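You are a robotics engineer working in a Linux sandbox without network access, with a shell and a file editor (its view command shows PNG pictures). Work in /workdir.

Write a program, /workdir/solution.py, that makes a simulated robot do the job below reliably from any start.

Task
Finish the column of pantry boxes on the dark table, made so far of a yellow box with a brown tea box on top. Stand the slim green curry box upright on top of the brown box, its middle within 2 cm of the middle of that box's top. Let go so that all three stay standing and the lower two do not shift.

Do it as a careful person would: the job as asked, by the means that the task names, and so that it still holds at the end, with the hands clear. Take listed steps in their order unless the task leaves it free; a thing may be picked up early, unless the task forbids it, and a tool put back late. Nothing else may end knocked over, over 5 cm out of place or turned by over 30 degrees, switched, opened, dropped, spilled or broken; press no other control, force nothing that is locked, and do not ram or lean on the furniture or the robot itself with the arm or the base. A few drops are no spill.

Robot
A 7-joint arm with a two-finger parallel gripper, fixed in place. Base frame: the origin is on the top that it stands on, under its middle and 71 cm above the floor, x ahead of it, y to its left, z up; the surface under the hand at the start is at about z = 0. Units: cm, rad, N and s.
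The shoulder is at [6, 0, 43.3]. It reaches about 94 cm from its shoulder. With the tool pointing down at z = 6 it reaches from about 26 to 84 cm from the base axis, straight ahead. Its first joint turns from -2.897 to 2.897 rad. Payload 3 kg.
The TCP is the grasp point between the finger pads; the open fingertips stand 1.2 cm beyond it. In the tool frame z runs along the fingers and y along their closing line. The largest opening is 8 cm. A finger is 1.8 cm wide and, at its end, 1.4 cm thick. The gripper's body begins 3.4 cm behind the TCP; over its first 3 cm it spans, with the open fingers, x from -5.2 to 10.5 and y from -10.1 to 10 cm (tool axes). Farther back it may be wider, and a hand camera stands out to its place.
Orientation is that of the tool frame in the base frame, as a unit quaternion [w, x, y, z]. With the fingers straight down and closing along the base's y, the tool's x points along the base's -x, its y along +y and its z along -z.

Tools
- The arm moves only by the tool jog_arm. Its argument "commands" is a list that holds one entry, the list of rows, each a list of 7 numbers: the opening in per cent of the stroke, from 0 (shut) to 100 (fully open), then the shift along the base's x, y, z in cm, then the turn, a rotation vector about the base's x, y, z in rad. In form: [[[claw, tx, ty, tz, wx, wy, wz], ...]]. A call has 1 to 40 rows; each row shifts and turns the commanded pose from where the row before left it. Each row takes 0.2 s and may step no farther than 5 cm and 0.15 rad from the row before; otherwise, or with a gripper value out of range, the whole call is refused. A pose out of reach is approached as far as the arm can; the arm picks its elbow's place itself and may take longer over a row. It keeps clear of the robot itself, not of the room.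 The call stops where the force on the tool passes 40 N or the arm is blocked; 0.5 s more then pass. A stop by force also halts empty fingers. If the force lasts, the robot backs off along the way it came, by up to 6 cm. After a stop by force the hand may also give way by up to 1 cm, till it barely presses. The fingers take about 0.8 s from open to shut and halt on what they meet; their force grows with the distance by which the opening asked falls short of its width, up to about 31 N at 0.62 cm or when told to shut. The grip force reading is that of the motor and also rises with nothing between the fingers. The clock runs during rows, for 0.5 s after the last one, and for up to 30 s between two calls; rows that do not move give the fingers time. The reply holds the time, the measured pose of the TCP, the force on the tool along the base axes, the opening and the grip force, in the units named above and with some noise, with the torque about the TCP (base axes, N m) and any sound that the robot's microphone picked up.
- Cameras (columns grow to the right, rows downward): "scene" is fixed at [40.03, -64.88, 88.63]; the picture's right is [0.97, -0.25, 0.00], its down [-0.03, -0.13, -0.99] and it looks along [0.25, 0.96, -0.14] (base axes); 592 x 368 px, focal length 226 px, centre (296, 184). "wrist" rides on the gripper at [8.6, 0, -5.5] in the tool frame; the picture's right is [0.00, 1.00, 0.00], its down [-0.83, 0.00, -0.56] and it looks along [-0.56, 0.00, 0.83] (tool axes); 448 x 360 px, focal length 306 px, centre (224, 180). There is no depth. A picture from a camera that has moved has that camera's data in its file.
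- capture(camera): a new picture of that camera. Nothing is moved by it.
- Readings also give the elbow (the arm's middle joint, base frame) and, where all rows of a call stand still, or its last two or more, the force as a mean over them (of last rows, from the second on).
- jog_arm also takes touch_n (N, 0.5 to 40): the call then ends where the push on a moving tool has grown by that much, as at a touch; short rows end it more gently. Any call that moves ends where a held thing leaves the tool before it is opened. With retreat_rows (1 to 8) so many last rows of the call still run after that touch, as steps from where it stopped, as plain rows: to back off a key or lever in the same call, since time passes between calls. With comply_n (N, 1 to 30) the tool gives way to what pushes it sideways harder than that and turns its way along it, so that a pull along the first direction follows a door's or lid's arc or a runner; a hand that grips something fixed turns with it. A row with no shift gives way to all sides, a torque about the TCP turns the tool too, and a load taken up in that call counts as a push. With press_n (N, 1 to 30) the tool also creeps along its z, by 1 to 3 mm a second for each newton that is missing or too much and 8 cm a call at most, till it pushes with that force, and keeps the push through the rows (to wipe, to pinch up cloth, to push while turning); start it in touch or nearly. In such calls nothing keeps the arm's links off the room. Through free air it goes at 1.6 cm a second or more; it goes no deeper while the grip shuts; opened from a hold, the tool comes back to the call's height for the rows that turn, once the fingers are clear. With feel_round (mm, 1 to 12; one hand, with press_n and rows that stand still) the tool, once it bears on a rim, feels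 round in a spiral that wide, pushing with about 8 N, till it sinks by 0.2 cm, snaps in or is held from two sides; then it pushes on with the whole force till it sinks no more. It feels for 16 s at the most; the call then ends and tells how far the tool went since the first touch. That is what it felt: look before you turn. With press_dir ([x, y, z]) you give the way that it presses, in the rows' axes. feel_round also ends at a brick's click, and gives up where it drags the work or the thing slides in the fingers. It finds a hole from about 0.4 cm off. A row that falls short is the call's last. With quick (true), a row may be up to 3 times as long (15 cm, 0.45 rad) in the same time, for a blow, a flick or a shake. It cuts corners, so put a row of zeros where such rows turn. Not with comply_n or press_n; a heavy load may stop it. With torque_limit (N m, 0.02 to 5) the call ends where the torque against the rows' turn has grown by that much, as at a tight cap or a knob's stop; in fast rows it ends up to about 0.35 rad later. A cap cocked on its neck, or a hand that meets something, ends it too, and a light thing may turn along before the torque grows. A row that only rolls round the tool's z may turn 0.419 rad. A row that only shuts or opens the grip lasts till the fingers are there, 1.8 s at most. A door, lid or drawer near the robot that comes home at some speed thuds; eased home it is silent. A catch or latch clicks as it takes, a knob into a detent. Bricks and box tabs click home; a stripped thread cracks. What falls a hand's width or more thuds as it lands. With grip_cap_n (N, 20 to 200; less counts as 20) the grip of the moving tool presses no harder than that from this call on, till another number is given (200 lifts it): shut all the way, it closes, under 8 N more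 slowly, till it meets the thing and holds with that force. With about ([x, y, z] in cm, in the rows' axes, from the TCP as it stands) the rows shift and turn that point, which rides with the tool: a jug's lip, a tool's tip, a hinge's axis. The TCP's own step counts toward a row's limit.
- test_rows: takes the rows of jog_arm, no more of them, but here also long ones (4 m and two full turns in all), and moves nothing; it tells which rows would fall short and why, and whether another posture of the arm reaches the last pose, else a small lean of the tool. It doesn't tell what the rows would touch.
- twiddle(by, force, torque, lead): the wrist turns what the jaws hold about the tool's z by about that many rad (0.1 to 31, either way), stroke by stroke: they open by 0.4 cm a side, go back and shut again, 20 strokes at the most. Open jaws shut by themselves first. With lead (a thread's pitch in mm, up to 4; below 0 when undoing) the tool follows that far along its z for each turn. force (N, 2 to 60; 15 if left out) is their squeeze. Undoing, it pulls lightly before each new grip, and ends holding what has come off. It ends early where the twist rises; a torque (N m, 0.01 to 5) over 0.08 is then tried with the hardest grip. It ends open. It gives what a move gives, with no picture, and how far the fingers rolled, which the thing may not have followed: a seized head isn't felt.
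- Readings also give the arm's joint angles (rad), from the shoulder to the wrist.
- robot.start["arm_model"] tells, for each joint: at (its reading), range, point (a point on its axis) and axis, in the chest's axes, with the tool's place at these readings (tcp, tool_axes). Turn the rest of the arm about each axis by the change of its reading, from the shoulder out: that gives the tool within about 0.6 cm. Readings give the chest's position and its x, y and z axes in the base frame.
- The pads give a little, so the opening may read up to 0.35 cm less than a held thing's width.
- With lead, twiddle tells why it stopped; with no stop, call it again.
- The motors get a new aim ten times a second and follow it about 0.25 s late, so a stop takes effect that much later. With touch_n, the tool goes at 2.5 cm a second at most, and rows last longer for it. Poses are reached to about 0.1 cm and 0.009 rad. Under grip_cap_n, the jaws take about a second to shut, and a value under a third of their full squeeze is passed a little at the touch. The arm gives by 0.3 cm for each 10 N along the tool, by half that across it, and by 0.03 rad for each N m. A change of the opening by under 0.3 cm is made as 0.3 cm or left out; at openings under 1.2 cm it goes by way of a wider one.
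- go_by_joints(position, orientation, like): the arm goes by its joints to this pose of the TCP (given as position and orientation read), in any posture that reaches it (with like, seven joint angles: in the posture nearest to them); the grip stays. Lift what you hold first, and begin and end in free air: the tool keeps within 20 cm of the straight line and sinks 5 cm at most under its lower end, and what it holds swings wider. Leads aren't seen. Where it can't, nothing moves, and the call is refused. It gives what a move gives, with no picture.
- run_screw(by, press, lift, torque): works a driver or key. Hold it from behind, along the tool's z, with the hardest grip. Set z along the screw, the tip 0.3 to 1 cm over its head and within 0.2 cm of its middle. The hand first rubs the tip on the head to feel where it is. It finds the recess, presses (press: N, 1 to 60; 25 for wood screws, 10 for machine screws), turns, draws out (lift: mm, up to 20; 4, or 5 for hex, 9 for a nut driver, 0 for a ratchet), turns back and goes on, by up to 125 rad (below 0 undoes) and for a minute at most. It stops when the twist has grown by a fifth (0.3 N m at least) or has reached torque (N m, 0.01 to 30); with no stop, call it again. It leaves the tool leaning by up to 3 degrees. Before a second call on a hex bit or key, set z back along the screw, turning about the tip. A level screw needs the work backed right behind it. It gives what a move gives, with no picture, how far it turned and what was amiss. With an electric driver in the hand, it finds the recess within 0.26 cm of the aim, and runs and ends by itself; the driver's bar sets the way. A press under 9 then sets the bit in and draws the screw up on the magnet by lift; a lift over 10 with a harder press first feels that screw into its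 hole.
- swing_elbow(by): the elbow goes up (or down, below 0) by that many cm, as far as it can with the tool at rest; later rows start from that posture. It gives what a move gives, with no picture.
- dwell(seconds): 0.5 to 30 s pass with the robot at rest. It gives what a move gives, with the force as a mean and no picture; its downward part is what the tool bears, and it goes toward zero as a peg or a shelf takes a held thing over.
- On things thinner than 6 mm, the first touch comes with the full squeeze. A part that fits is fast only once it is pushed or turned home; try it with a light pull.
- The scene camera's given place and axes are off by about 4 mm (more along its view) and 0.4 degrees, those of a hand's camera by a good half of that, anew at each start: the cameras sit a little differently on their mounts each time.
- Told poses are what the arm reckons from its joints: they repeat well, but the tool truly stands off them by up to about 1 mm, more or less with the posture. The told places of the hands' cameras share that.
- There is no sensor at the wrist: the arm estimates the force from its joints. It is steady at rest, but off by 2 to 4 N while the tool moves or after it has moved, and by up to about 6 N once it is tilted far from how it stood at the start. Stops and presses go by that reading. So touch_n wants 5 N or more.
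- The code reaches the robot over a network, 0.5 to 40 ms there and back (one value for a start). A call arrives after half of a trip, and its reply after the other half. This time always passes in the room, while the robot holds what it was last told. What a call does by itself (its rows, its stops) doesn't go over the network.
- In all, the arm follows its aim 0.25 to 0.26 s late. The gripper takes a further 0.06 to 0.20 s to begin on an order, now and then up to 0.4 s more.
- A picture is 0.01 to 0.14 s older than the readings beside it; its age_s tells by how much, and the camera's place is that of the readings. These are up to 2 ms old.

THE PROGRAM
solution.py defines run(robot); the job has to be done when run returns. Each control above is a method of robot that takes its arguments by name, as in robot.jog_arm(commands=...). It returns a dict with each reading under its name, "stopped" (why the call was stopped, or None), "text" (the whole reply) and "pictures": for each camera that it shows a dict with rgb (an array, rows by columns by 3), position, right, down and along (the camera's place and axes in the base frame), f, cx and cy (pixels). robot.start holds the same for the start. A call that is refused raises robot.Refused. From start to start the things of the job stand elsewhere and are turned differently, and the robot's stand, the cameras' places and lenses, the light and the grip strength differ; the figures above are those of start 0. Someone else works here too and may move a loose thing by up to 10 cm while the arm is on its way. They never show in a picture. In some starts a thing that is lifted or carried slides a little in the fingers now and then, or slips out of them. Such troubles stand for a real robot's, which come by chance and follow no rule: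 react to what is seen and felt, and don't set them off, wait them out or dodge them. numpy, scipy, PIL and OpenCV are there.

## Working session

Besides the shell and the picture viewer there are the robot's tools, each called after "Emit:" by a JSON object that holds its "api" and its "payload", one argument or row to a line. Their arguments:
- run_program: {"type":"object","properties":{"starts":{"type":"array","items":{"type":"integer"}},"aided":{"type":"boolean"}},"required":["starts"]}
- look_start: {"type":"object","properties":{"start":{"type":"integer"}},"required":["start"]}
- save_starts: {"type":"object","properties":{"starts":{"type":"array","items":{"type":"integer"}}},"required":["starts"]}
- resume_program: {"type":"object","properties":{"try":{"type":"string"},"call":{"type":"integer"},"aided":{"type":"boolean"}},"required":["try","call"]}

Start 0 reads:
clock: 0.0
position: [33.13, 32.04, 53.34]
orientation: [-0.001, 0.002, 1.0, 0.0]
wrist_force: [0.0, 0.0, 0.0]
moment: [0.0, 0.0, 0.0]
finger_gap: 8.01
finger_force: 0.0
joint angles: [1.037, -0.447, -0.14, 2.258, -0.061, 1.328, 0.927]
elbow: [3.8, -6.02, 75.29]
chest position: [0.03, 0.0, 43.31]
chest axes: [[1.0, -0.0004, 0.0], [0.0004, 1.0, 0.0], [0.0, 0.0, 1.0]]
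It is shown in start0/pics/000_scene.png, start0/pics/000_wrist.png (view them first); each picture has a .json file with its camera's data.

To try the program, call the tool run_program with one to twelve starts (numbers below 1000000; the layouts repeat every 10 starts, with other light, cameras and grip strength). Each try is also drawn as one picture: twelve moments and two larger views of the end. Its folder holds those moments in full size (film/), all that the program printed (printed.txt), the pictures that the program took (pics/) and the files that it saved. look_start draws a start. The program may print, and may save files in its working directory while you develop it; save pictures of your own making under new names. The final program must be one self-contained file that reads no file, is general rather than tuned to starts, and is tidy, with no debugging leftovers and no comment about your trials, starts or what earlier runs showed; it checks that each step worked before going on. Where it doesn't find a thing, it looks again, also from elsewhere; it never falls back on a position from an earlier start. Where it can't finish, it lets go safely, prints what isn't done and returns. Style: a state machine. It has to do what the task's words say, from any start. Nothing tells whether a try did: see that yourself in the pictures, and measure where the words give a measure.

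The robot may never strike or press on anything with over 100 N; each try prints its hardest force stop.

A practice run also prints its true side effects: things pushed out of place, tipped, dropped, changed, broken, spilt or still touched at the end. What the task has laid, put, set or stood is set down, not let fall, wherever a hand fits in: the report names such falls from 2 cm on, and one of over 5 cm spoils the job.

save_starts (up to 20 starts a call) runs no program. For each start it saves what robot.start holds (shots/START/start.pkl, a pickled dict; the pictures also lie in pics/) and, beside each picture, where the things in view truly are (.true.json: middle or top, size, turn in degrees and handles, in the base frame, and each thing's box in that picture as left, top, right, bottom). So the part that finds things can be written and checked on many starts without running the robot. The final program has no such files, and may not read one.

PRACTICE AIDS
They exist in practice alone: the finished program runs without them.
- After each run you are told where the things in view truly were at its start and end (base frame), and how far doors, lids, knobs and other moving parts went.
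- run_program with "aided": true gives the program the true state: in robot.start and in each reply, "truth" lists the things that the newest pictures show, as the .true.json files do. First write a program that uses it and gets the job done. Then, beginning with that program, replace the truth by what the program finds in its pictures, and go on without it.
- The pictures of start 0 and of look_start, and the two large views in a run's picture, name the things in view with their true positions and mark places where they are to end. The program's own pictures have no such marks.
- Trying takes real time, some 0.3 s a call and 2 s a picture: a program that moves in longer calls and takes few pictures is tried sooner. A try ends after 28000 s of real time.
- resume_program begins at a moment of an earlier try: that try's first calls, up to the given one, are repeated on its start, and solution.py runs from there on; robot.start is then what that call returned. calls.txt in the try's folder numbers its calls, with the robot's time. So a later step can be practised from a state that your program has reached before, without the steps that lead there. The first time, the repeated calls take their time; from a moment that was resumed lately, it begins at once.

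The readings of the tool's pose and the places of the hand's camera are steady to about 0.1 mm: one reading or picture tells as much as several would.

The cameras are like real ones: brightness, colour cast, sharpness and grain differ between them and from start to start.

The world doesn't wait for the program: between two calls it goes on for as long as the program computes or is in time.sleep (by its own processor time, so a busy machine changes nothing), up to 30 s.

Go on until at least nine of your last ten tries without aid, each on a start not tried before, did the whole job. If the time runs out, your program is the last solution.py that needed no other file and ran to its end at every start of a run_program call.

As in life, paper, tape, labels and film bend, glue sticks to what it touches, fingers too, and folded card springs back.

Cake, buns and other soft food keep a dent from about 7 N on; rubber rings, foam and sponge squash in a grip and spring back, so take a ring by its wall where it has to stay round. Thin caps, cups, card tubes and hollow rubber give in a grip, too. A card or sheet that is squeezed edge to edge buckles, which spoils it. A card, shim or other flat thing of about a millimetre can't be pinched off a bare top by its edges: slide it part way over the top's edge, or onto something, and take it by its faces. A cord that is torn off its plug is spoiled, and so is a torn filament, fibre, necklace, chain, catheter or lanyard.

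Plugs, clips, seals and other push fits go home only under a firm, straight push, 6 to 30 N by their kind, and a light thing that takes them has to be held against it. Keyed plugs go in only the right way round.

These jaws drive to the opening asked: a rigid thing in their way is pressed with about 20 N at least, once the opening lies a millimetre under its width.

```bash
cd /workdir; ls -laR . | head -50; cat start0/pics/*.json
```

```text
.:
total 16
drwxr-xr-x  4 agent agent 4096 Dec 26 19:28 .
drwxr-xr-x 22 root  root  4096 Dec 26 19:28 ..
drwxr-xr-x  2 agent agent 4096 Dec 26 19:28 pics
drwxr-xr-x  3 agent agent 4096 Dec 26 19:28 start0

./pics:
total 8
drwxr-xr-x 2 agent agent 4096 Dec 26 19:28 .
drwxr-xr-x 4 agent agent 4096 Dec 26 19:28 ..

./start0:
total 12
drwxr-xr-x 3 agent agent 4096 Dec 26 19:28 .
drwxr-xr-x 4 agent agent 4096 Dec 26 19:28 ..
drwxr-xr-x 2 agent agent 4096 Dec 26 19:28 pics

./start0/pics:
total 548
drwxr-xr-x 2 agent agent   4096 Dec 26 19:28 .
drwxr-xr-x 3 agent agent   4096 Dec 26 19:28 ..
-rw-r--r-- 1 agent agent    195 Jan  1  1970 000_scene.json
-rw-r--r-- 1 agent agent 339298 Jan  1  1970 000_scene.png
-rw-r--r-- 1 agent agent    194 Jan  1  1970 000_wrist.json
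-rw-r--r-- 1 agent agent 200875 Jan  1  1970 000_wrist.png
{"position": [40.03, -64.88, 88.63], "right": [0.9683, -0.2499, 0.0], "down": [-0.034, -0.1319, -0.9907], "along": [0.2475, 0.9593, -0.1362], "f": 226.4, "cx": 296.0, "cy": 184.0, "age_s": 0.069}{"position": [24.54, 32.04, 58.87], "right": [0.0043, 1.0, -0.0004], "down": [0.8275, -0.0034, 0.5614], "along": [0.5614, -0.0028, -0.8275], "f": 306.2, "cx": 224.0, "cy": 180.0, "age_s": 0.024}
```

View /workdir/start0/pics/000_scene.png

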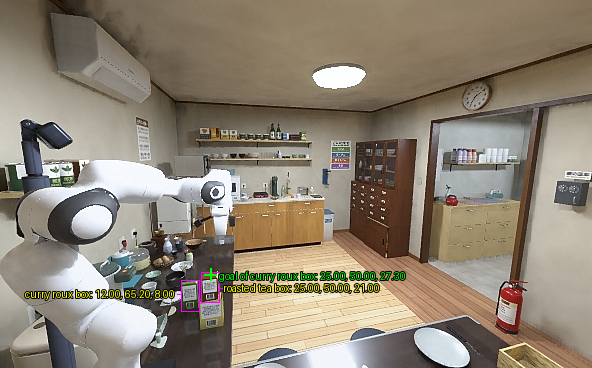

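View /workdir/start0/pics/000_wrist.png

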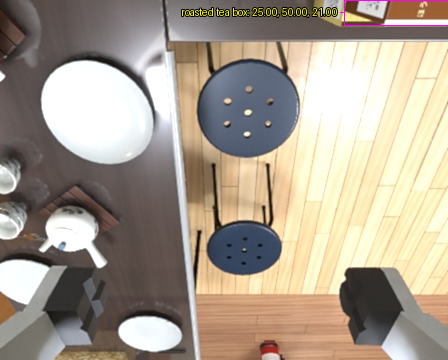

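Emit:
{"api": "save_starts", "payload": {
  "starts": [0,1,2,3,4,5,6,7,8,9,10,11,12,13,14,15,16,17,18,19]
}}

```text
shots/0: start.pkl, pics/000_scene.true.json, pics/000_wrist.true.json
shots/1: start.pkl, pics/000_scene.true.json, pics/000_wrist.true.json
shots/2: start.pkl, pics/000_scene.true.json, pics/000_wrist.true.json
shots/3: start.pkl, pics/000_scene.true.json, pics/000_wrist.true.json
shots/4: start.pkl, pics/000_scene.true.json, pics/000_wrist.true.json
shots/5: start.pkl, pics/000_scene.true.json, pics/000_wrist.true.json
shots/6: start.pkl, pics/000_scene.true.json, pics/000_wrist.true.json
shots/7: start.pkl, pics/000_scene.true.json, pics/000_wrist.true.json
shots/8: start.pkl, pics/000_scene.true.json, pics/000_wrist.true.json
shots/9: start.pkl, pics/000_scene.true.json, pics/000_wrist.true.json
shots/10: start.pkl, pics/000_scene.true.json, pics/000_wrist.true.json
shots/11: start.pkl, pics/000_scene.true.json, pics/000_wrist.true.json
shots/12: start.pkl, pics/000_scene.true.json, pics/000_wrist.true.json
shots/13: start.pkl, pics/000_scene.true.json, pics/000_wrist.true.json
shots/14: start.pkl, pics/000_scene.true.json, pics/000_wrist.true.json
shots/15: start.pkl, pics/000_scene.true.json, pics/000_wrist.true.json
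shots/16: start.pkl, pics/000_scene.true.json, pics/000_wrist.true.json
shots/17: start.pkl, pics/000_scene.true.json, pics/000_wrist.true.json
shots/18: start.pkl, pics/000_scene.true.json, pics/000_wrist.true.json
shots/19: start.pkl, pics/000_scene.true.json, pics/000_wrist.true.json
```

Emit:
{"api": "look_start", "payload": {
  "start": 1
}}

```text
clock: 0.0
position: [6.37, 44.66, 58.56]
orientation: [0.001, 0.0, 1.0, 0.0]
wrist_force: [0.0, 0.0, 0.0]
moment: [0.0, 0.0, 0.0]
finger_gap: 8.0
finger_force: 0.1
joint angles: [1.047, -0.396, 0.421, 2.047, 0.157, 1.461, 1.421]
elbow: [0.51, -2.9, 75.37]
chest position: [0.01, 0.0, 43.28]
chest axes: [[1.0, -0.0004, 0.0], [0.0004, 1.0, 0.0], [0.0, 0.0, 1.0]]
pictures: runs/002_start1/pics/000_scene.png, runs/002_start1/pics/000_wrist.png
```

```bash
cd /workdir; ls -R shots/0 runs; cat shots/0/pics/*.true.json; python3 -c "
import pickle,json
import numpy as np
d=pickle.load(open('shots/0/start.pkl','rb'))
for k,v in d.items():
    if k!='pictures': print(k,repr(v))
for k,v in d['pictures'].items(): print(k,{a:(b if a!='rgb' else b.shape) for a,b in v.items()})
for s in range(20):
    d=pickle.load(open(f'shots/{s}/start.pkl','rb'))
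    print(s,d['position'],d['orientation'],d['pictures']['scene']['position'],d['pictures']['scene']['along'],d['pictures']['scene']['f'],d['pictures']['wrist']['f'])
    print('   ',open(f'shots/{s}/pics/000_scene.true.json').read())
"; nproc; python3 -V; pip list 2>/dev/null
```

```text
runs:
002_start1

runs/002_start1:
pics

runs/002_start1/pics:
000_scene.json
000_scene.png
000_wrist.json
000_wrist.png

shots/0:
pics
start.pkl

shots/0/pics:
000_scene.json
000_scene.png
000_scene.true.json
000_wrist.json
000_wrist.png
000_wrist.true.json
{"time_s": 0.0, "things": [{"name": "curry roux box", "centre": [12.0, 65.2, 8.0], "size": [8.0, 2.8, 16.0], "yaw": 180.0, "tilt": 0, "foot_top_z": [0.0, 16.0], "box": [181, 280, 199, 311]}, {"name": "roasted tea box", "centre": [25.0, 50.0, 21.0], "size": [7.5, 6.0, 12.0], "yaw": 180.0, "tilt": 0, "foot_top_z": [15.0, 27.0], "box": [201, 272, 219, 302]}]}{"time_s": 0.0, "things": [{"name": "curry roux box", "centre": [12.0, 65.2, 8.0], "size": [8.0, 2.8, 16.0], "yaw": 180.0, "tilt": 0, "foot_top_z": [0.0, 16.0]}, {"name": "roasted tea box", "centre": [25.0, 50.0, 21.0], "size": [7.5, 6.0, 12.0], "yaw": 180.0, "tilt": 0, "foot_top_z": [15.0, 27.0], "box": [344, 0, 448, 25]}]}stopped None
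text 'clock: 0.0\nposition: [33.13, 32.04, 53.34]\norientation: [-0.001, 0.002, 1.0, 0.0]\nwrist_force: [0.0, 0.0, 0.0]\nmoment: [0.0, 0.0, 0.0]\nfinger_gap: 8.01\nfinger_force: 0.0\njoint angles: [1.037, -0.447, -0.14, 2.258, -0.061, 1.328, 0.927]\nelbow: [3.8, -6.02, 75.29]\nchest position: [0.03, 0.0, 43.31]\nchest axes: [[1.0, -0.0004, 0.0], [0.0004, 1.0, 0.0], [0.0, 0.0, 1.0]]'
clock 0.0
position [33.13, 32.04, 53.34]
orientation [-0.001, 0.002, 1.0, 0.0]
wrist_force [0.0, 0.0, 0.0]
moment [0.0, 0.0, 0.0]
finger_gap 8.01
finger_force 0.0
joint angles [1.037, -0.447, -0.14, 2.258, -0.061, 1.328, 0.927]
elbow [3.8, -6.02, 75.29]
chest position [0.03, 0.0, 43.31]
chest axes [[1.0, -0.0004, 0.0], [0.0004, 1.0, 0.0], [0.0, 0.0, 1.0]]
arm_model {'at': [1.03603, -0.44715, -0.14015, 2.25828, -0.06126, 1.32785, 0.9266], 'range': [[-2.86234, 2.86234], [-1.72788, 1.72788], [-2.86234, 2.86234], [0.10472, 3.03687], [-2.86234, 2.86234], [-0.57596, 3.12414], [-3.64774, 2.07694]], 'point': [[6.0, 0.0, 0.0], [6.0, 0.0, 0.0], [-0.96, -11.76, 28.5], [3.78, -6.0, 32.03], [27.83, 25.02, 30.75], [27.83, 25.02, 30.75], [33.12, 32.05, 20.05]], 'axis': [[0.0, 0.0, 1.0], [-0.8604, 0.5096, 0.0], [-0.2203, -0.372, 0.9017], [-0.7878, 0.613, 0.0604], [0.5844, 0.7748, -0.2414], [-0.7982, 0.6024, 0.001], [-0.0012, 0.0, -1.0]], 'slides': [False, False, False, False, False, False, False], 'tcp': [33.1, 32.05, 10.05], 'tool_axes': [[-1.0, 0.0023, 0.0012], [0.0023, 1.0, 0.0], [-0.0012, 0.0, -1.0]]}
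scene {'position': array([ 40.03, -64.88,  88.63]), 'right': array([ 0.9683, -0.2499,  0.    ]), 'down': array([-0.034 , -0.1319, -0.9907]), 'along': array([ 0.2475,  0.9593, -0.1362]), 'f': 226.4, 'cx': 296.0, 'cy': 184.0, 'age_s': 0.069, 'rgb': (368, 592, 3)}
wrist {'position': array([24.54, 32.04, 58.87]), 'right': array([ 4.3e-03,  1.0e+00, -4.0e-04]), 'down': array([ 0.8275, -0.0034,  0.5614]), 'along': array([ 0.5614, -0.0028, -0.8275]), 'f': 306.2, 'cx': 224.0, 'cy': 180.0, 'age_s': 0.024, 'rgb': (360, 448, 3)}
0 [33.13, 32.04, 53.34] [-0.001, 0.002, 1.0, 0.0] [ 40.03 -64.88  88.63] [ 0.2475  0.9593 -0.1362] 226.4 306.2
    {"time_s": 0.0, "things": [{"name": "curry roux box", "centre": [12.0, 65.2, 8.0], "size": [8.0, 2.8, 16.0], "yaw": 180.0, "tilt": 0, "foot_top_z": [0.0, 16.0], "box": [181, 280, 199, 311]}, {"name": "roasted tea box", "centre": [25.0, 50.0, 21.0], "size": [7.5, 6.0, 12.0], "yaw": 180.0, "tilt": 0, "foot_top_z": [15.0, 27.0], "box": [201, 272, 219, 302]}]}
1 [6.37, 44.66, 58.56] [0.001, 0.0, 1.0, 0.0] [39.97 64.93 88.55] [-0.2826 -0.5015 -0.8177] 290.5 306.2
    {"time_s": 0.0, "things": [{"name": "curry roux box", "centre": [21.9, 56.7, 8.0], "size": [8.0, 2.8, 16.0], "yaw": 180.0, "tilt": 0, "foot_top_z": [0.0, 16.0], "box": [324, 292, 363, 331]}, {"name": "roasted tea box", "centre": [30.0, 50.0, 21.0], "size": [7.5, 6.0, 12.0], "yaw": 180.0, "tilt": 0, "foot_top_z": [15.0, 27.0], "box": [281, 263, 326, 318]}]}
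2 [27.29, 34.54, 51.0] [0.0, 0.0, 1.0, 0.0] [ 5.   49.97 88.54] [-0.0332 -0.2326 -0.972 ] 241.2 306.2
    {"time_s": 0.0, "things": [{"name": "curry roux box", "centre": [26.1, 74.9, 8.0], "size": [8.0, 2.8, 16.0], "yaw": 180.0, "tilt": 0, "foot_top_z": [0.0, 16.0], "box": [214, 323, 255, 359]}, {"name": "roasted tea box", "centre": [30.0, 50.0, 21.0], "size": [7.5, 6.0, 12.0], "yaw": 180.0, "tilt": 0, "foot_top_z": [15.0, 27.0], "box": [177, 243, 224, 273]}]}
3 [40.57, 37.38, 55.39] [0.0, 0.0, 1.0, 0.0] [ 5.05 64.96 88.55] [ 0.3711 -0.3383 -0.8648] 243.5 306.2
    {"time_s": 0.0, "things": [{"name": "curry roux box", "centre": [22.7, 62.3, 8.0], "size": [8.0, 2.8, 16.0], "yaw": 180.0, "tilt": 0, "foot_top_z": [0.0, 16.0], "box": [248, 253, 276, 288]}, {"name": "roasted tea box", "centre": [30.0, 50.0, 21.0], "size": [7.5, 6.0, 12.0], "yaw": 180.0, "tilt": 0, "foot_top_z": [15.0, 27.0], "box": [258, 191, 292, 237]}]}
4 [26.26, 41.07, 56.29] [-0.001, 0.0, 1.0, 0.0] [ 22.05 -49.9   88.62] [ 0.4324  0.8592 -0.2736] 283.9 306.2
    {"time_s": 0.0, "things": [{"name": "curry roux box", "centre": [19.5, 64.5, 8.0], "size": [8.0, 2.8, 16.0], "yaw": 180.0, "tilt": 0, "foot_top_z": [0.0, 16.0], "box": [155, 280, 180, 321]}, {"name": "roasted tea box", "centre": [30.0, 50.0, 21.0], "size": [7.5, 6.0, 12.0], "yaw": 180.0, "tilt": 0, "foot_top_z": [15.0, 27.0], "box": [183, 266, 209, 307]}]}
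5 [-16.0, 44.22, 57.58] [0.0, 0.0, 1.0, 0.0] [39.94 64.95 88.56] [-0.4627 -0.4212 -0.7801] 234.5 306.2
    {"time_s": 0.0, "things": [{"name": "curry roux box", "centre": [18.6, 67.2, 8.0], "size": [8.0, 2.8, 16.0], "yaw": 180.0, "tilt": 0, "foot_top_z": [0.0, 16.0], "box": [334, 293, 365, 331]}, {"name": "roasted tea box", "centre": [25.0, 50.0, 21.0], "size": [7.5, 6.0, 12.0], "yaw": 180.0, "tilt": 0, "foot_top_z": [15.0, 27.0], "box": [274, 252, 310, 300]}, {"name": "sencha tin", "centre": [-35.7, 50.7, 78.5], "size": [7.0, 7.0, 11.0], "yaw": 81.0, "tilt": 0, "foot_top_z": [73.0, 84.0], "box": [456, 0, 491, 6]}, {"name": "sencha tin", "centre": [-35.7, 59.1, 78.5], "size": [7.0, 7.0, 11.0], "yaw": 66.0, "tilt": 0, "foot_top_z": [73.0, 84.0], "box": [495, 0, 542, 14]}, {"name": "roasted tea box", "centre": [-35.1, 68.8, 79.0], "size": [7.5, 6.0, 12.0], "yaw": 90.0, "tilt": 0, "foot_top_z": [73.0, 85.0], "box": [545, 0, 592, 28]}, {"name": "rice cooker start key", "centre": [-18.6, 45.2, 16.8], "handles": [[-18.6, 45.2, 17.0]], "moves": "slides", "axis": [0.0, 0.0, -1.0], "now": -0.0, "shut_open": [0.0, 0.2], "box": [354, 183, 363, 189]}, {"name": "rice cooker cancel key", "centre": [-18.6, 34.8, 16.8], "handles": [[-18.6, 34.8, 17.0]], "moves": "slides", "axis": [0.0, 0.0, -1.0], "now": -0.0, "shut_open": [0.0, 0.2]}, {"name": "rice cooker lid", "centre": [-31.9, 40.0, 18.4], "handles": [[-24.5, 40.0, 22.2]], "moves": "turns", "axis": [0.0, -1.0, 0.0], "pivot": [-43.2, 40.0, 17.0], "now": -0.0, "shut_open": [0.0, 88.0], "box": [336, 137, 398, 183]}, {"name": "hot water unlock key", "centre": [-21.2, 70.8, 24.3], "handles": [[-21.2, 70.8, 24.5]], "moves": "slides", "axis": [0.0, 0.0, -1.0], "now": -0.0, "shut_open": [0.0, 0.2], "box": [430, 204, 441, 213]}]}
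6 [15.92, 38.6, 52.96] [0.0, 0.0, 1.0, 0.0] [ 21.96 -49.91  88.58] [-0.3183  0.7452 -0.5859] 306.0 306.2
    {"time_s": 0.0, "things": [{"name": "curry roux box", "centre": [18.8, 60.9, 8.0], "size": [8.0, 2.8, 16.0], "yaw": 180.0, "tilt": 0, "foot_top_z": [0.0, 16.0], "box": [377, 174, 404, 212]}, {"name": "roasted tea box", "centre": [30.0, 50.0, 21.0], "size": [7.5, 6.0, 12.0], "yaw": 180.0, "tilt": 0, "foot_top_z": [15.0, 27.0], "box": [408, 170, 439, 209]}]}
7 [22.27, 45.51, 57.64] [0.0, 0.0, 1.0, 0.0] [39.99 64.94 88.55] [-0.0818 -0.4943 -0.8654] 247.7 306.2
    {"time_s": 0.0, "things": [{"name": "curry roux box", "centre": [25.5, 61.5, 8.0], "size": [8.0, 2.8, 16.0], "yaw": 180.0, "tilt": 0, "foot_top_z": [0.0, 16.0], "box": [325, 294, 362, 313]}, {"name": "roasted tea box", "centre": [25.0, 50.0, 21.0], "size": [7.5, 6.0, 12.0], "yaw": 180.0, "tilt": 0, "foot_top_z": [15.0, 27.0], "box": [323, 234, 362, 272]}]}
8 [29.67, 32.43, 49.8] [0.0, 0.0, 1.0, 0.001] [  4.95 -49.93  88.57] [-0.4332  0.6197 -0.6545] 230.7 306.2
    {"time_s": 0.0, "things": [{"name": "curry roux box", "centre": [21.8, 68.7, 8.0], "size": [8.0, 2.8, 16.0], "yaw": 180.0, "tilt": 0, "foot_top_z": [0.0, 16.0], "box": [438, 175, 469, 206]}, {"name": "roasted tea box", "centre": [30.0, 50.0, 21.0], "size": [7.5, 6.0, 12.0], "yaw": 180.0, "tilt": 0, "foot_top_z": [15.0, 27.0], "box": [464, 182, 501, 218]}]}
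9 [17.07, 38.25, 55.78] [-0.001, 0.0, 1.0, 0.0] [39.98 64.95 88.54] [-0.1687 -0.353  -0.9203] 232.9 306.2
    {"time_s": 0.0, "things": [{"name": "curry roux box", "centre": [31.1, 68.0, 8.0], "size": [8.0, 2.8, 16.0], "yaw": 180.0, "tilt": 0, "foot_top_z": [0.0, 16.0], "box": [311, 267, 343, 289]}, {"name": "roasted tea box", "centre": [30.0, 50.0, 21.0], "size": [7.5, 6.0, 12.0], "yaw": 180.0, "tilt": 0, "foot_top_z": [15.0, 27.0], "box": [289, 197, 323, 235]}]}
10 [37.73, 28.6, 53.67] [0.001, 0.0, 1.0, -0.001] [ 22.07 -49.95  88.57] [ 0.5787  0.3933 -0.7145] 220.8 306.2
    {"time_s": 0.0, "things": [{"name": "curry roux box", "centre": [12.0, 65.2, 8.0], "size": [8.0, 2.8, 16.0], "yaw": 180.0, "tilt": 0, "foot_top_z": [0.0, 16.0], "box": [40, 202, 90, 239]}, {"name": "roasted tea box", "centre": [25.0, 50.0, 21.0], "size": [7.5, 6.0, 12.0], "yaw": 180.0, "tilt": 0, "foot_top_z": [15.0, 27.0], "box": [71, 179, 118, 216]}]}
11 [46.54, 20.59, 58.46] [0.0, 0.001, 1.0, 0.0] [ 21.96 -64.88  88.63] [-0.3322  0.9323 -0.1434] 237.1 306.2
    {"time_s": 0.0, "things": [{"name": "curry roux box", "centre": [21.9, 56.7, 8.0], "size": [8.0, 2.8, 16.0], "yaw": 180.0, "tilt": 0, "foot_top_z": [0.0, 16.0], "box": [365, 288, 382, 321]}, {"name": "roasted tea box", "centre": [30.0, 50.0, 21.0], "size": [7.5, 6.0, 12.0], "yaw": 180.0, "tilt": 0, "foot_top_z": [15.0, 27.0], "box": [383, 276, 402, 309]}]}
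12 [15.1, 40.27, 53.57] [0.0, 0.0, 1.0, -0.001] [39.99 64.95 88.55] [-0.1481 -0.4252 -0.8929] 242.3 306.2
    {"time_s": 0.0, "things": [{"name": "curry roux box", "centre": [26.1, 74.9, 8.0], "size": [8.0, 2.8, 16.0], "yaw": 180.0, "tilt": 0, "foot_top_z": [0.0, 16.0], "box": [335, 311, 376, 336]}, {"name": "roasted tea box", "centre": [30.0, 50.0, 21.0], "size": [7.5, 6.0, 12.0], "yaw": 180.0, "tilt": 0, "foot_top_z": [15.0, 27.0], "box": [297, 214, 332, 253]}]}
13 [41.3, 34.87, 57.37] [0.0, 0.002, 1.0, 0.001] [  5.   -49.9   88.57] [-0.0292  0.7544 -0.6558] 246.7 306.2
    {"time_s": 0.0, "things": [{"name": "curry roux box", "centre": [22.7, 62.3, 8.0], "size": [8.0, 2.8, 16.0], "yaw": 180.0, "tilt": 0, "foot_top_z": [0.0, 16.0], "box": [329, 147, 347, 174]}, {"name": "roasted tea box", "centre": [30.0, 50.0, 21.0], "size": [7.5, 6.0, 12.0], "yaw": 180.0, "tilt": 0, "foot_top_z": [15.0, 27.0], "box": [347, 140, 369, 168]}]}
14 [15.42, 41.83, 59.68] [0.0, 0.001, 1.0, 0.0] [ 21.93 -49.93  88.57] [-0.5577  0.5052 -0.6586] 224.3 306.2
    {"time_s": 0.0, "things": [{"name": "curry roux box", "centre": [19.5, 64.5, 8.0], "size": [8.0, 2.8, 16.0], "yaw": 180.0, "tilt": 0, "foot_top_z": [0.0, 16.0], "box": [448, 186, 483, 219]}, {"name": "roasted tea box", "centre": [30.0, 50.0, 21.0], "size": [7.5, 6.0, 12.0], "yaw": 180.0, "tilt": 0, "foot_top_z": [15.0, 27.0], "box": [475, 193, 518, 231]}]}
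15 [-16.08, 45.8, 56.85] [-0.001, 0.003, 1.0, -0.001] [ 4.97 64.96 88.54] [-0.2923 -0.3303 -0.8974] 227.3 306.2
    {"time_s": 0.0, "things": [{"name": "curry roux box", "centre": [18.6, 67.2, 8.0], "size": [8.0, 2.8, 16.0], "yaw": 180.0, "tilt": 0, "foot_top_z": [0.0, 16.0], "box": [249, 318, 282, 356]}, {"name": "roasted tea box", "centre": [25.0, 50.0, 21.0], "size": [7.5, 6.0, 12.0], "yaw": 180.0, "tilt": 0, "foot_top_z": [15.0, 27.0], "box": [173, 283, 226, 327]}, {"name": "sencha tin", "centre": [-35.7, 59.1, 78.5], "size": [7.0, 7.0, 11.0], "yaw": 66.0, "tilt": 0, "foot_top_z": [73.0, 84.0], "box": [480, 0, 561, 27]}, {"name": "roasted tea box", "centre": [-35.1, 68.8, 79.0], "size": [7.5, 6.0, 12.0], "yaw": 90.0, "tilt": 0, "foot_top_z": [73.0, 85.0], "box": [548, 1, 592, 65]}, {"name": "rice cooker start key", "centre": [-18.6, 45.2, 16.8], "handles": [[-18.6, 45.2, 17.0]], "moves": "slides", "axis": [0.0, 0.0, -1.0], "now": -0.0, "shut_open": [0.0, 0.2], "box": [305, 192, 314, 201]}, {"name": "hot water unlock key", "centre": [-21.2, 70.8, 24.3], "handles": [[-21.2, 70.8, 24.5]], "moves": "slides", "axis": [0.0, 0.0, -1.0], "now": -0.0, "shut_open": [0.0, 0.2], "box": [374, 237, 386, 249]}, {"name": "rice cooker cancel key", "centre": [-18.6, 34.8, 16.8], "handles": [[-18.6, 34.8, 17.0]], "moves": "slides", "axis": [0.0, 0.0, -1.0], "now": -0.0, "shut_open": [0.0, 0.2], "box": [285, 172, 294, 180]}, {"name": "rice cooker lid", "centre": [-31.9, 40.0, 18.4], "handles": [[-24.5, 40.0, 22.2]], "moves": "turns", "axis": [0.0, -1.0, 0.0], "pivot": [-43.2, 40.0, 17.0], "now": -0.0, "shut_open": [0.0, 88.0], "box": [292, 133, 362, 195]}, {"name": "hot water key", "centre": [-21.2, 75.2, 24.3], "handles": [[-21.2, 75.2, 24.5]], "moves": "slides", "axis": [0.0, 0.0, -1.0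], "now": -0.0, "shut_open": [0.0, 0.2], "box": [386, 248, 399, 262]}]}
16 [-7.55, 32.74, 54.5] [0.0, 0.0, 1.0, 0.0] [ 21.99 -64.88  88.62] [-0.092   0.963  -0.2533] 256.1 306.2
    {"time_s": 0.0, "things": [{"name": "curry roux box", "centre": [18.8, 60.9, 8.0], "size": [8.0, 2.8, 16.0], "yaw": 180.0, "tilt": 0, "foot_top_z": [0.0, 16.0], "box": [302, 253, 318, 282]}, {"name": "roasted tea box", "centre": [30.0, 50.0, 21.0], "size": [7.5, 6.0, 12.0], "yaw": 180.0, "tilt": 0, "foot_top_z": [15.0, 27.0], "box": [324, 244, 341, 272]}, {"name": "sencha tin", "centre": [-30.7, 50.7, 78.5], "size": [7.0, 7.0, 11.0], "yaw": 81.0, "tilt": 0, "foot_top_z": [73.0, 84.0], "box": [207, 127, 214, 140]}, {"name": "rice cooker cancel key", "centre": [-13.6, 34.8, 16.8], "handles": [[-13.6, 34.8, 17.0]], "moves": "slides", "axis": [0.0, 0.0, -1.0], "now": -0.0, "shut_open": [0.0, 0.2]}, {"name": "rice cooker start key", "centre": [-13.6, 45.2, 16.8], "handles": [[-13.6, 45.2, 17.0]], "moves": "slides", "axis": [0.0, 0.0, -1.0], "now": -0.0, "shut_open": [0.0, 0.2]}, {"name": "sencha tin", "centre": [-30.7, 59.1, 78.5], "size": [7.0, 7.0, 11.0], "yaw": 66.0, "tilt": 0, "foot_top_z": [73.0, 84.0], "box": [207, 126, 221, 141]}, {"name": "sencha tin", "centre": [-39.2, 50.7, 78.5], "size": [7.0, 7.0, 11.0], "yaw": 99.0, "tilt": 0, "foot_top_z": [73.0, 84.0], "box": [179, 126, 197, 151]}]}
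17 [33.47, 35.1, 50.57] [0.0, 0.0, 1.0, 0.0] [ 5.05 49.97 88.54] [ 0.4093 -0.2549 -0.8761] 226.0 306.2
    {"time_s": 0.0, "things": [{"name": "curry roux box", "centre": [25.5, 61.5, 8.0], "size": [8.0, 2.8, 16.0], "yaw": 180.0, "tilt": 0, "foot_top_z": [0.0, 16.0], "box": [220, 252, 248, 285]}, {"name": "roasted tea box", "centre": [25.0, 50.0, 21.0], "size": [7.5, 6.0, 12.0], "yaw": 180.0, "tilt": 0, "foot_top_z": [15.0, 27.0], "box": [243, 222, 277, 264]}]}
18 [31.4, 32.22, 57.68] [-0.001, 0.0, 1.0, 0.0] [  5.07 -49.96  88.57] [ 0.6349  0.368  -0.6793] 227.3 306.2
    {"time_s": 0.0, "things": [{"name": "curry roux box", "centre": [21.8, 68.7, 8.0], "size": [8.0, 2.8, 16.0], "yaw": 180.0, "tilt": 0, "foot_top_z": [0.0, 16.0], "box": [76, 184, 117, 219]}, {"name": "roasted tea box", "centre": [30.0, 50.0, 21.0], "size": [7.5, 6.0, 12.0], "yaw": 180.0, "tilt": 0, "foot_top_z": [15.0, 27.0], "box": [103, 168, 142, 203]}]}
19 [43.37, 13.57, 56.9] [0.0, 0.0, 1.0, 0.0] [ 5.09 64.98 72.57] [ 0.7785 -0.1518 -0.609 ] 235.0 306.2
    {"time_s": 0.0, "things": [{"name": "curry roux box", "centre": [31.1, 68.0, 8.0], "size": [8.0, 2.8, 16.0], "yaw": 180.0, "tilt": 0, "foot_top_z": [0.0, 16.0], "box": [255, 293, 274, 355]}, {"name": "roasted tea box", "centre": [30.0, 50.0, 21.0], "size": [7.5, 6.0, 12.0], "yaw": 180.0, "tilt": 0, "foot_top_z": [15.0, 27.0], "box": [322, 257, 365, 321]}]}
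2
Python 3.13.15
```

View /workdir/runs/002_start1/pics/000_wrist.png

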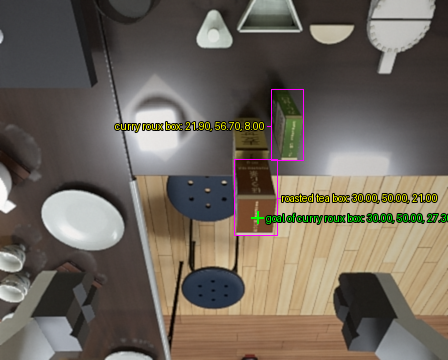

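View /workdir/runs/002_start1/pics/000_scene.png

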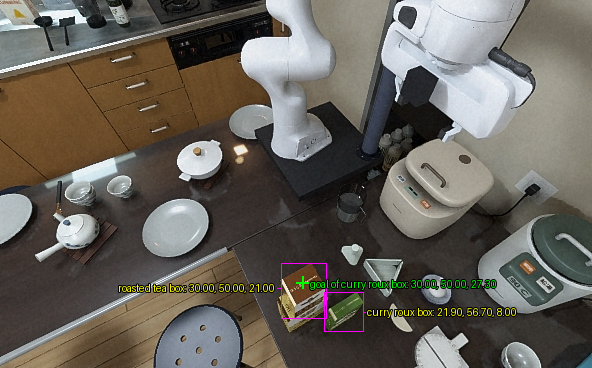

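```bash
cd /workdir; mkdir -p dev; cat > dev/mont.py <<'E'
import pickle, numpy as np, cv2
for cam,cols in (('scene',3),('wrist',4)):
  for part in range(2):
    ims=[]
    for s in range(part*10,part*10+10):
        d=pickle.load(open(f'shots/{s}/start.pkl','rb'))
        im=d['pictures'][cam]['rgb'][...,::-1].copy()
        cv2.putText(im,str(s),(5,20),0,0.7,(0,0,255),2)
        ims.append(im)
    while len(ims)%cols: ims.append(ims[0]*0)
    cv2.imwrite(f'dev/m_{cam}{part}.png',np.vstack([np.hstack(ims[i:i+cols]) for i in range(0,len(ims),cols)]))
E
python3 dev/mont.py; python3 -c "import cv2,scipy,numpy;print(cv2.__version__,scipy.__version__,numpy.__version__)"
```

```text
4.12.0 1.16.1 2.3.5
```

View /workdir/dev/m_scene0.png

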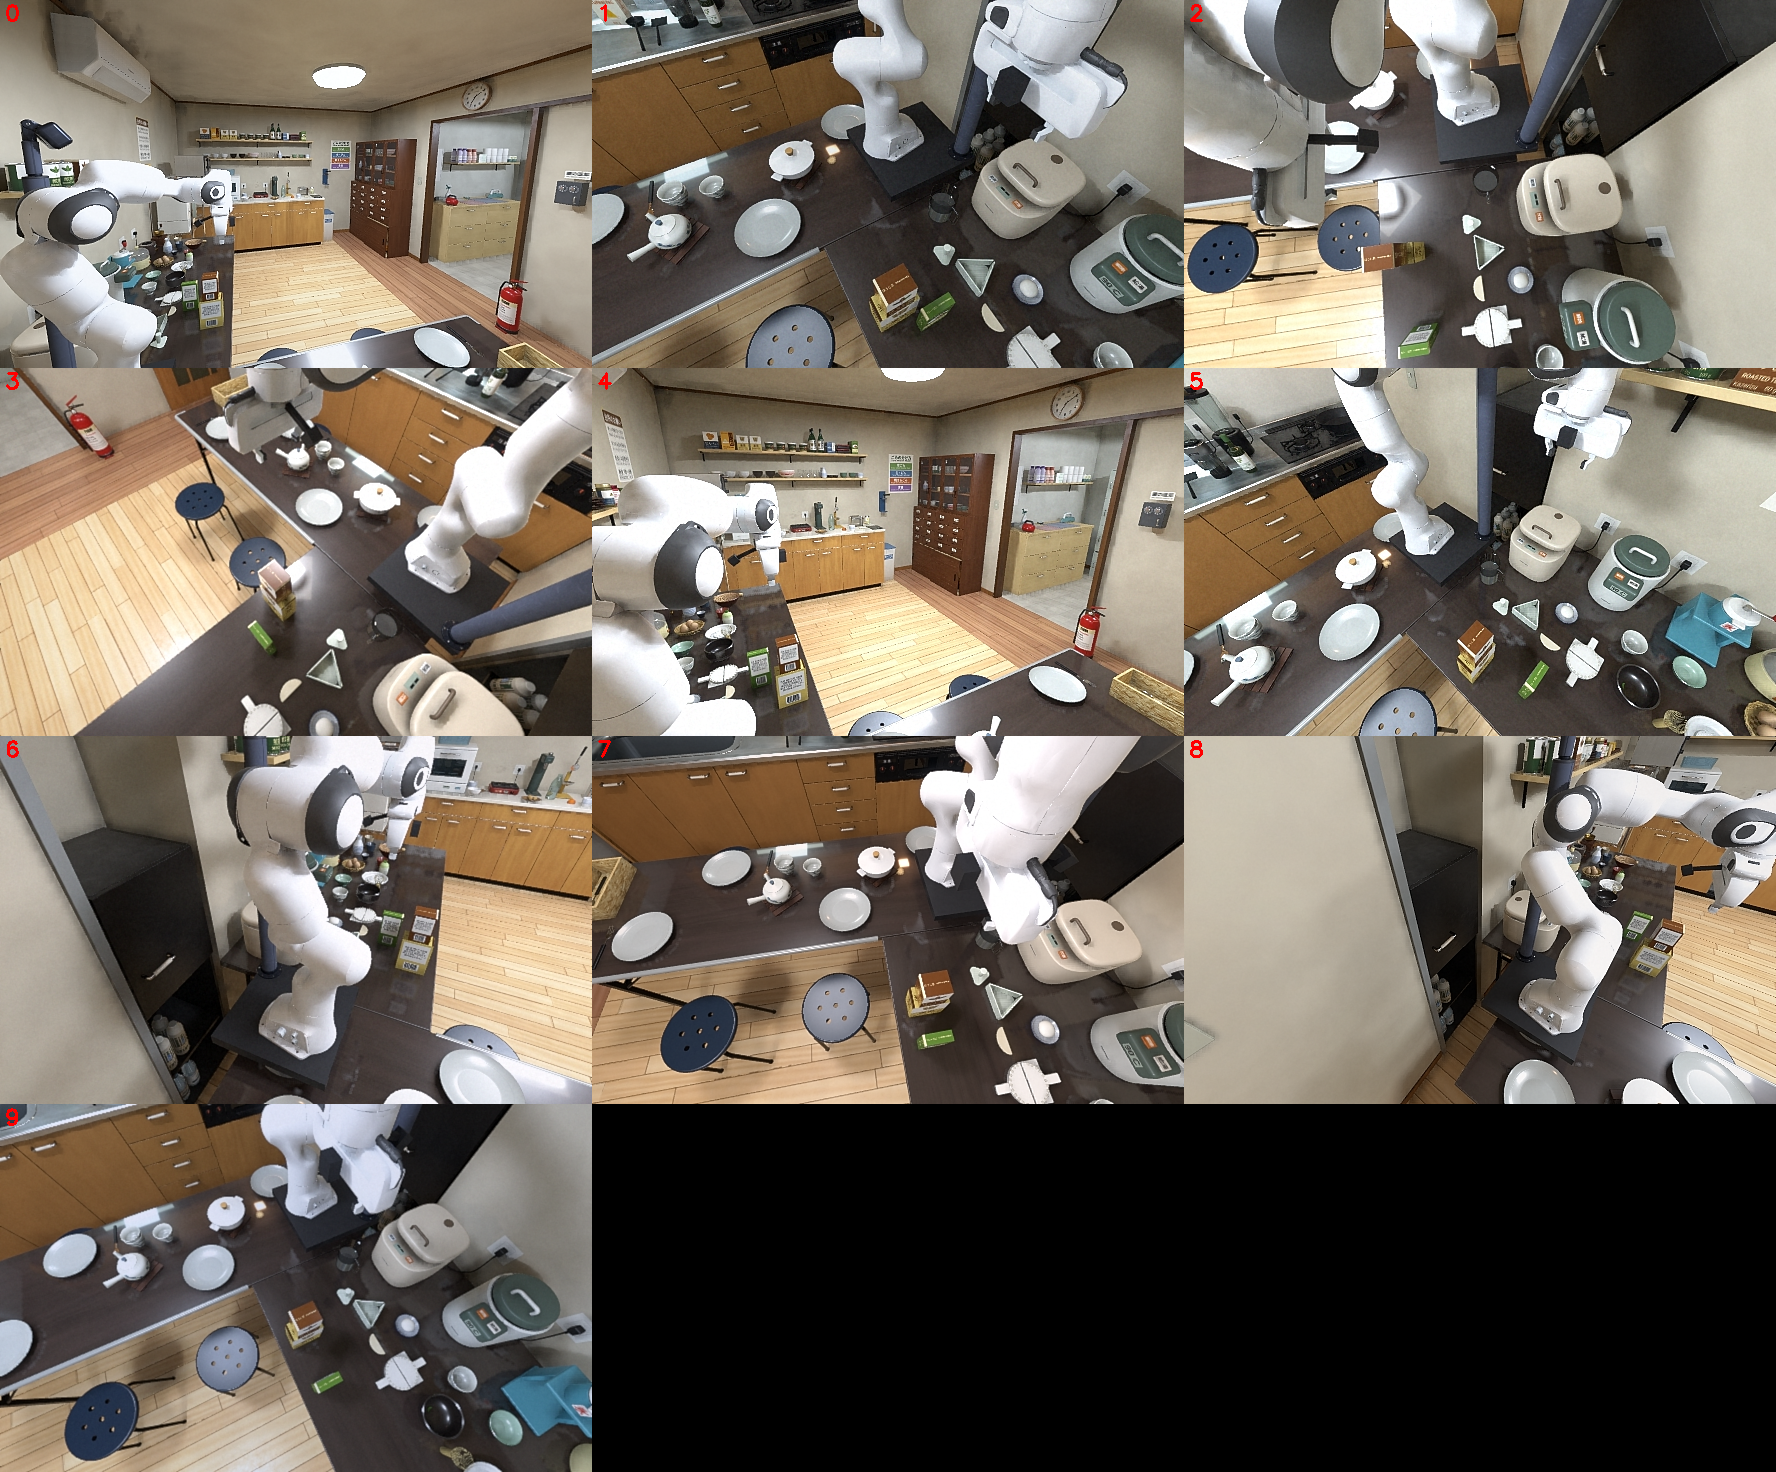

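View /workdir/dev/m_wrist0.png

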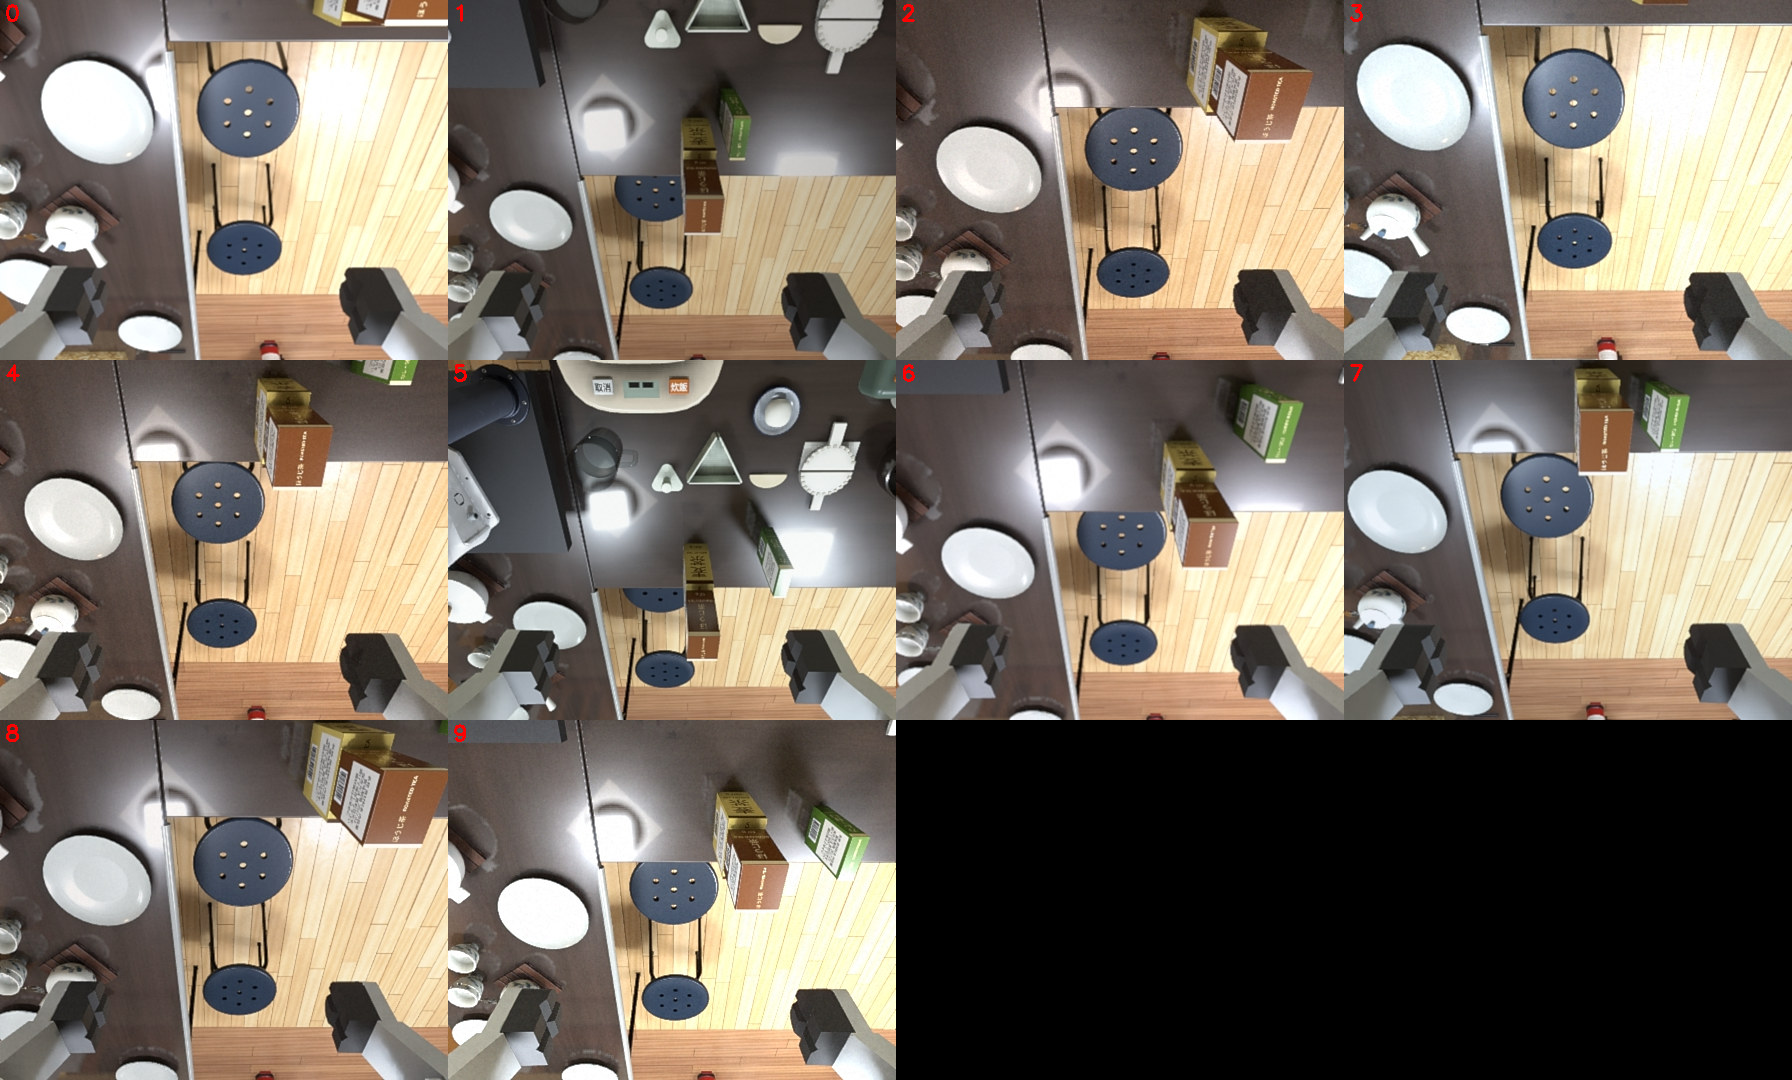

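```bash
cd /workdir; cat > solution.py <<'E'
import numpy as np, pickle
from scipy.spatial.transform import Rotation as Rot

def pose(r):
    q=r['orientation']; return np.array(r['position']), Rot.from_quat([q[1],q[2],q[3],q[0]]).as_matrix()
def rows(p0,R0,p1,R1,claw):
    rv=Rot.from_matrix(R1@R0.T).as_rotvec(); d=np.array(p1)-p0
    n=int(max(1,np.ceil(np.linalg.norm(d)/4),np.ceil(np.linalg.norm(rv)/0.14)))
    return [[claw,*map(float,d/n),*map(float,rv/n)] for _ in range(n)]
DOWN=np.diag([-1.,1,-1])
def run(robot):
    r=robot.start
    out=[]
    def go(p,R,claw=100):
        nonlocal r
        r=robot.jog_arm(commands=[rows(*pose(r),p,R,claw)+[[claw,0,0,0,0,0,0]]*2])
        print(r['text']); print(list(r.keys()), list(r.get('pictures',{}).keys()))
    def cap(c):
        x=robot.capture(camera=c); out.append((c,x)); 
        return x
    sc=r['pictures']['scene']
    c=np.array(sc['position']); a=np.array(sc['along'])
    p=c+a*42; p[2]-=6
    print(p)
    for yaw in (0,45,90,135,180,-45):
        go(p,Rot.from_euler('z',yaw,degrees=True).as_matrix()@DOWN) if yaw!=-45 else (go(p,Rot.from_euler('z',60,degrees=True).as_matrix()@DOWN),go(p,Rot.from_euler('z',yaw,degrees=True).as_matrix()@DOWN))
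        x=cap('scene')
    print(x['text'])
    print(robot.test_rows(commands=[[[100,0,0,-10,0,0,0],[100,60,0,0,0,0,0]]]))
    pickle.dump(out,open('hand.pkl','wb'))
E
python3 - <<'E'
import pickle,cv2,numpy as np
ims=[]
for s,(a,b,c,d) in ((1,(360,0,560,180)),(5,(330,0,480,135)),(2,(0,60,200,240)),(8,(470,80,592,190))):
    im=pickle.load(open(f'/workdir/shots/{s}/start.pkl','rb'))['pictures']['scene']['rgb'][b:d,a:c,::-1]
    ims.append(cv2.resize(im,(440,400),interpolation=cv2.INTER_CUBIC))
cv2.imwrite('/workdir/dev/z.png',np.hstack(ims))
E
```

```text
(no output)
```

View /workdir/dev/z.png

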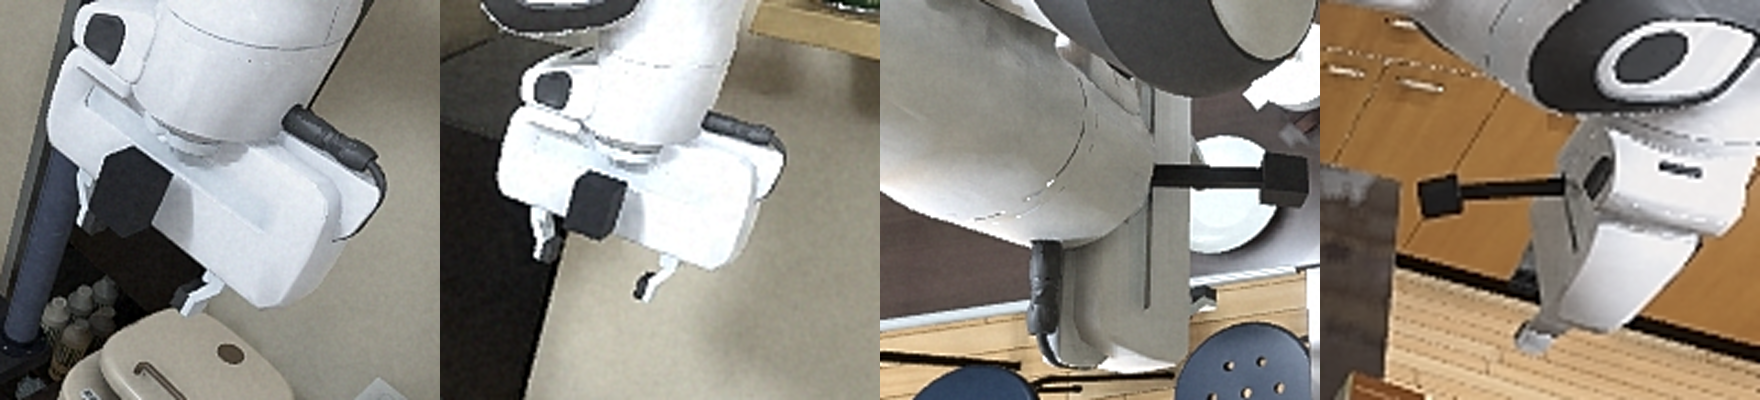

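```bash
cd /workdir; cat > solution.py <<'E'
import numpy as np, pickle
from scipy.spatial.transform import Rotation as Rot

def pose(r):
    q=r['orientation']; return np.array(r['position']), Rot.from_quat([q[1],q[2],q[3],q[0]]).as_matrix()
def rows(p0,R0,p1,R1,claw):
    rv=Rot.from_matrix(R1@R0.T).as_rotvec(); d=np.array(p1)-p0
    n=int(max(1,np.ceil(np.linalg.norm(d)/4),np.ceil(np.linalg.norm(rv)/0.14)))
    return [[claw,*map(float,d/n),*map(float,rv/n)] for _ in range(n)]
DOWN=np.diag([-1.,1,-1])
def run(robot):
    r=robot.start
    out=[]
    def go(p,R,claw=100):
        nonlocal r
        r=robot.jog_arm(commands=[rows(*pose(r),p,R,claw)+[[claw,0,0,0,0,0,0]]*2])
        print(r['text']); print(list(r.keys()), list(r.get('pictures',{}).keys()))
    def cap(c):
        x=robot.capture(camera=c); out.append((c,x,r)); 
        return x
    sc=r['pictures']['scene']
    c=np.array(sc['position']); a=np.array(sc['along'])
    p=np.array([38,52,52.])
    v=p+[0,0,5]-c; v/=np.linalg.norm(v)
    z=np.array([0,0,-1.]); z-=v*(z@v); z/=np.linalg.norm(z)
    R0=np.c_[np.cross(-v,z),-v,z]
    for ang in (0,-45,-90,-135,-180):
        go(p,R0@Rot.from_euler('z',ang,degrees=True).as_matrix())
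        x=cap('scene')
    print(x['text'])
    print(robot.test_rows(commands=[[[100,0,0,-10,0,0,0],[100,60,0,0,0,0,0]]]))
    pickle.dump(out,open('hand.pkl','wb'))
E
```

```text
(no output)
```

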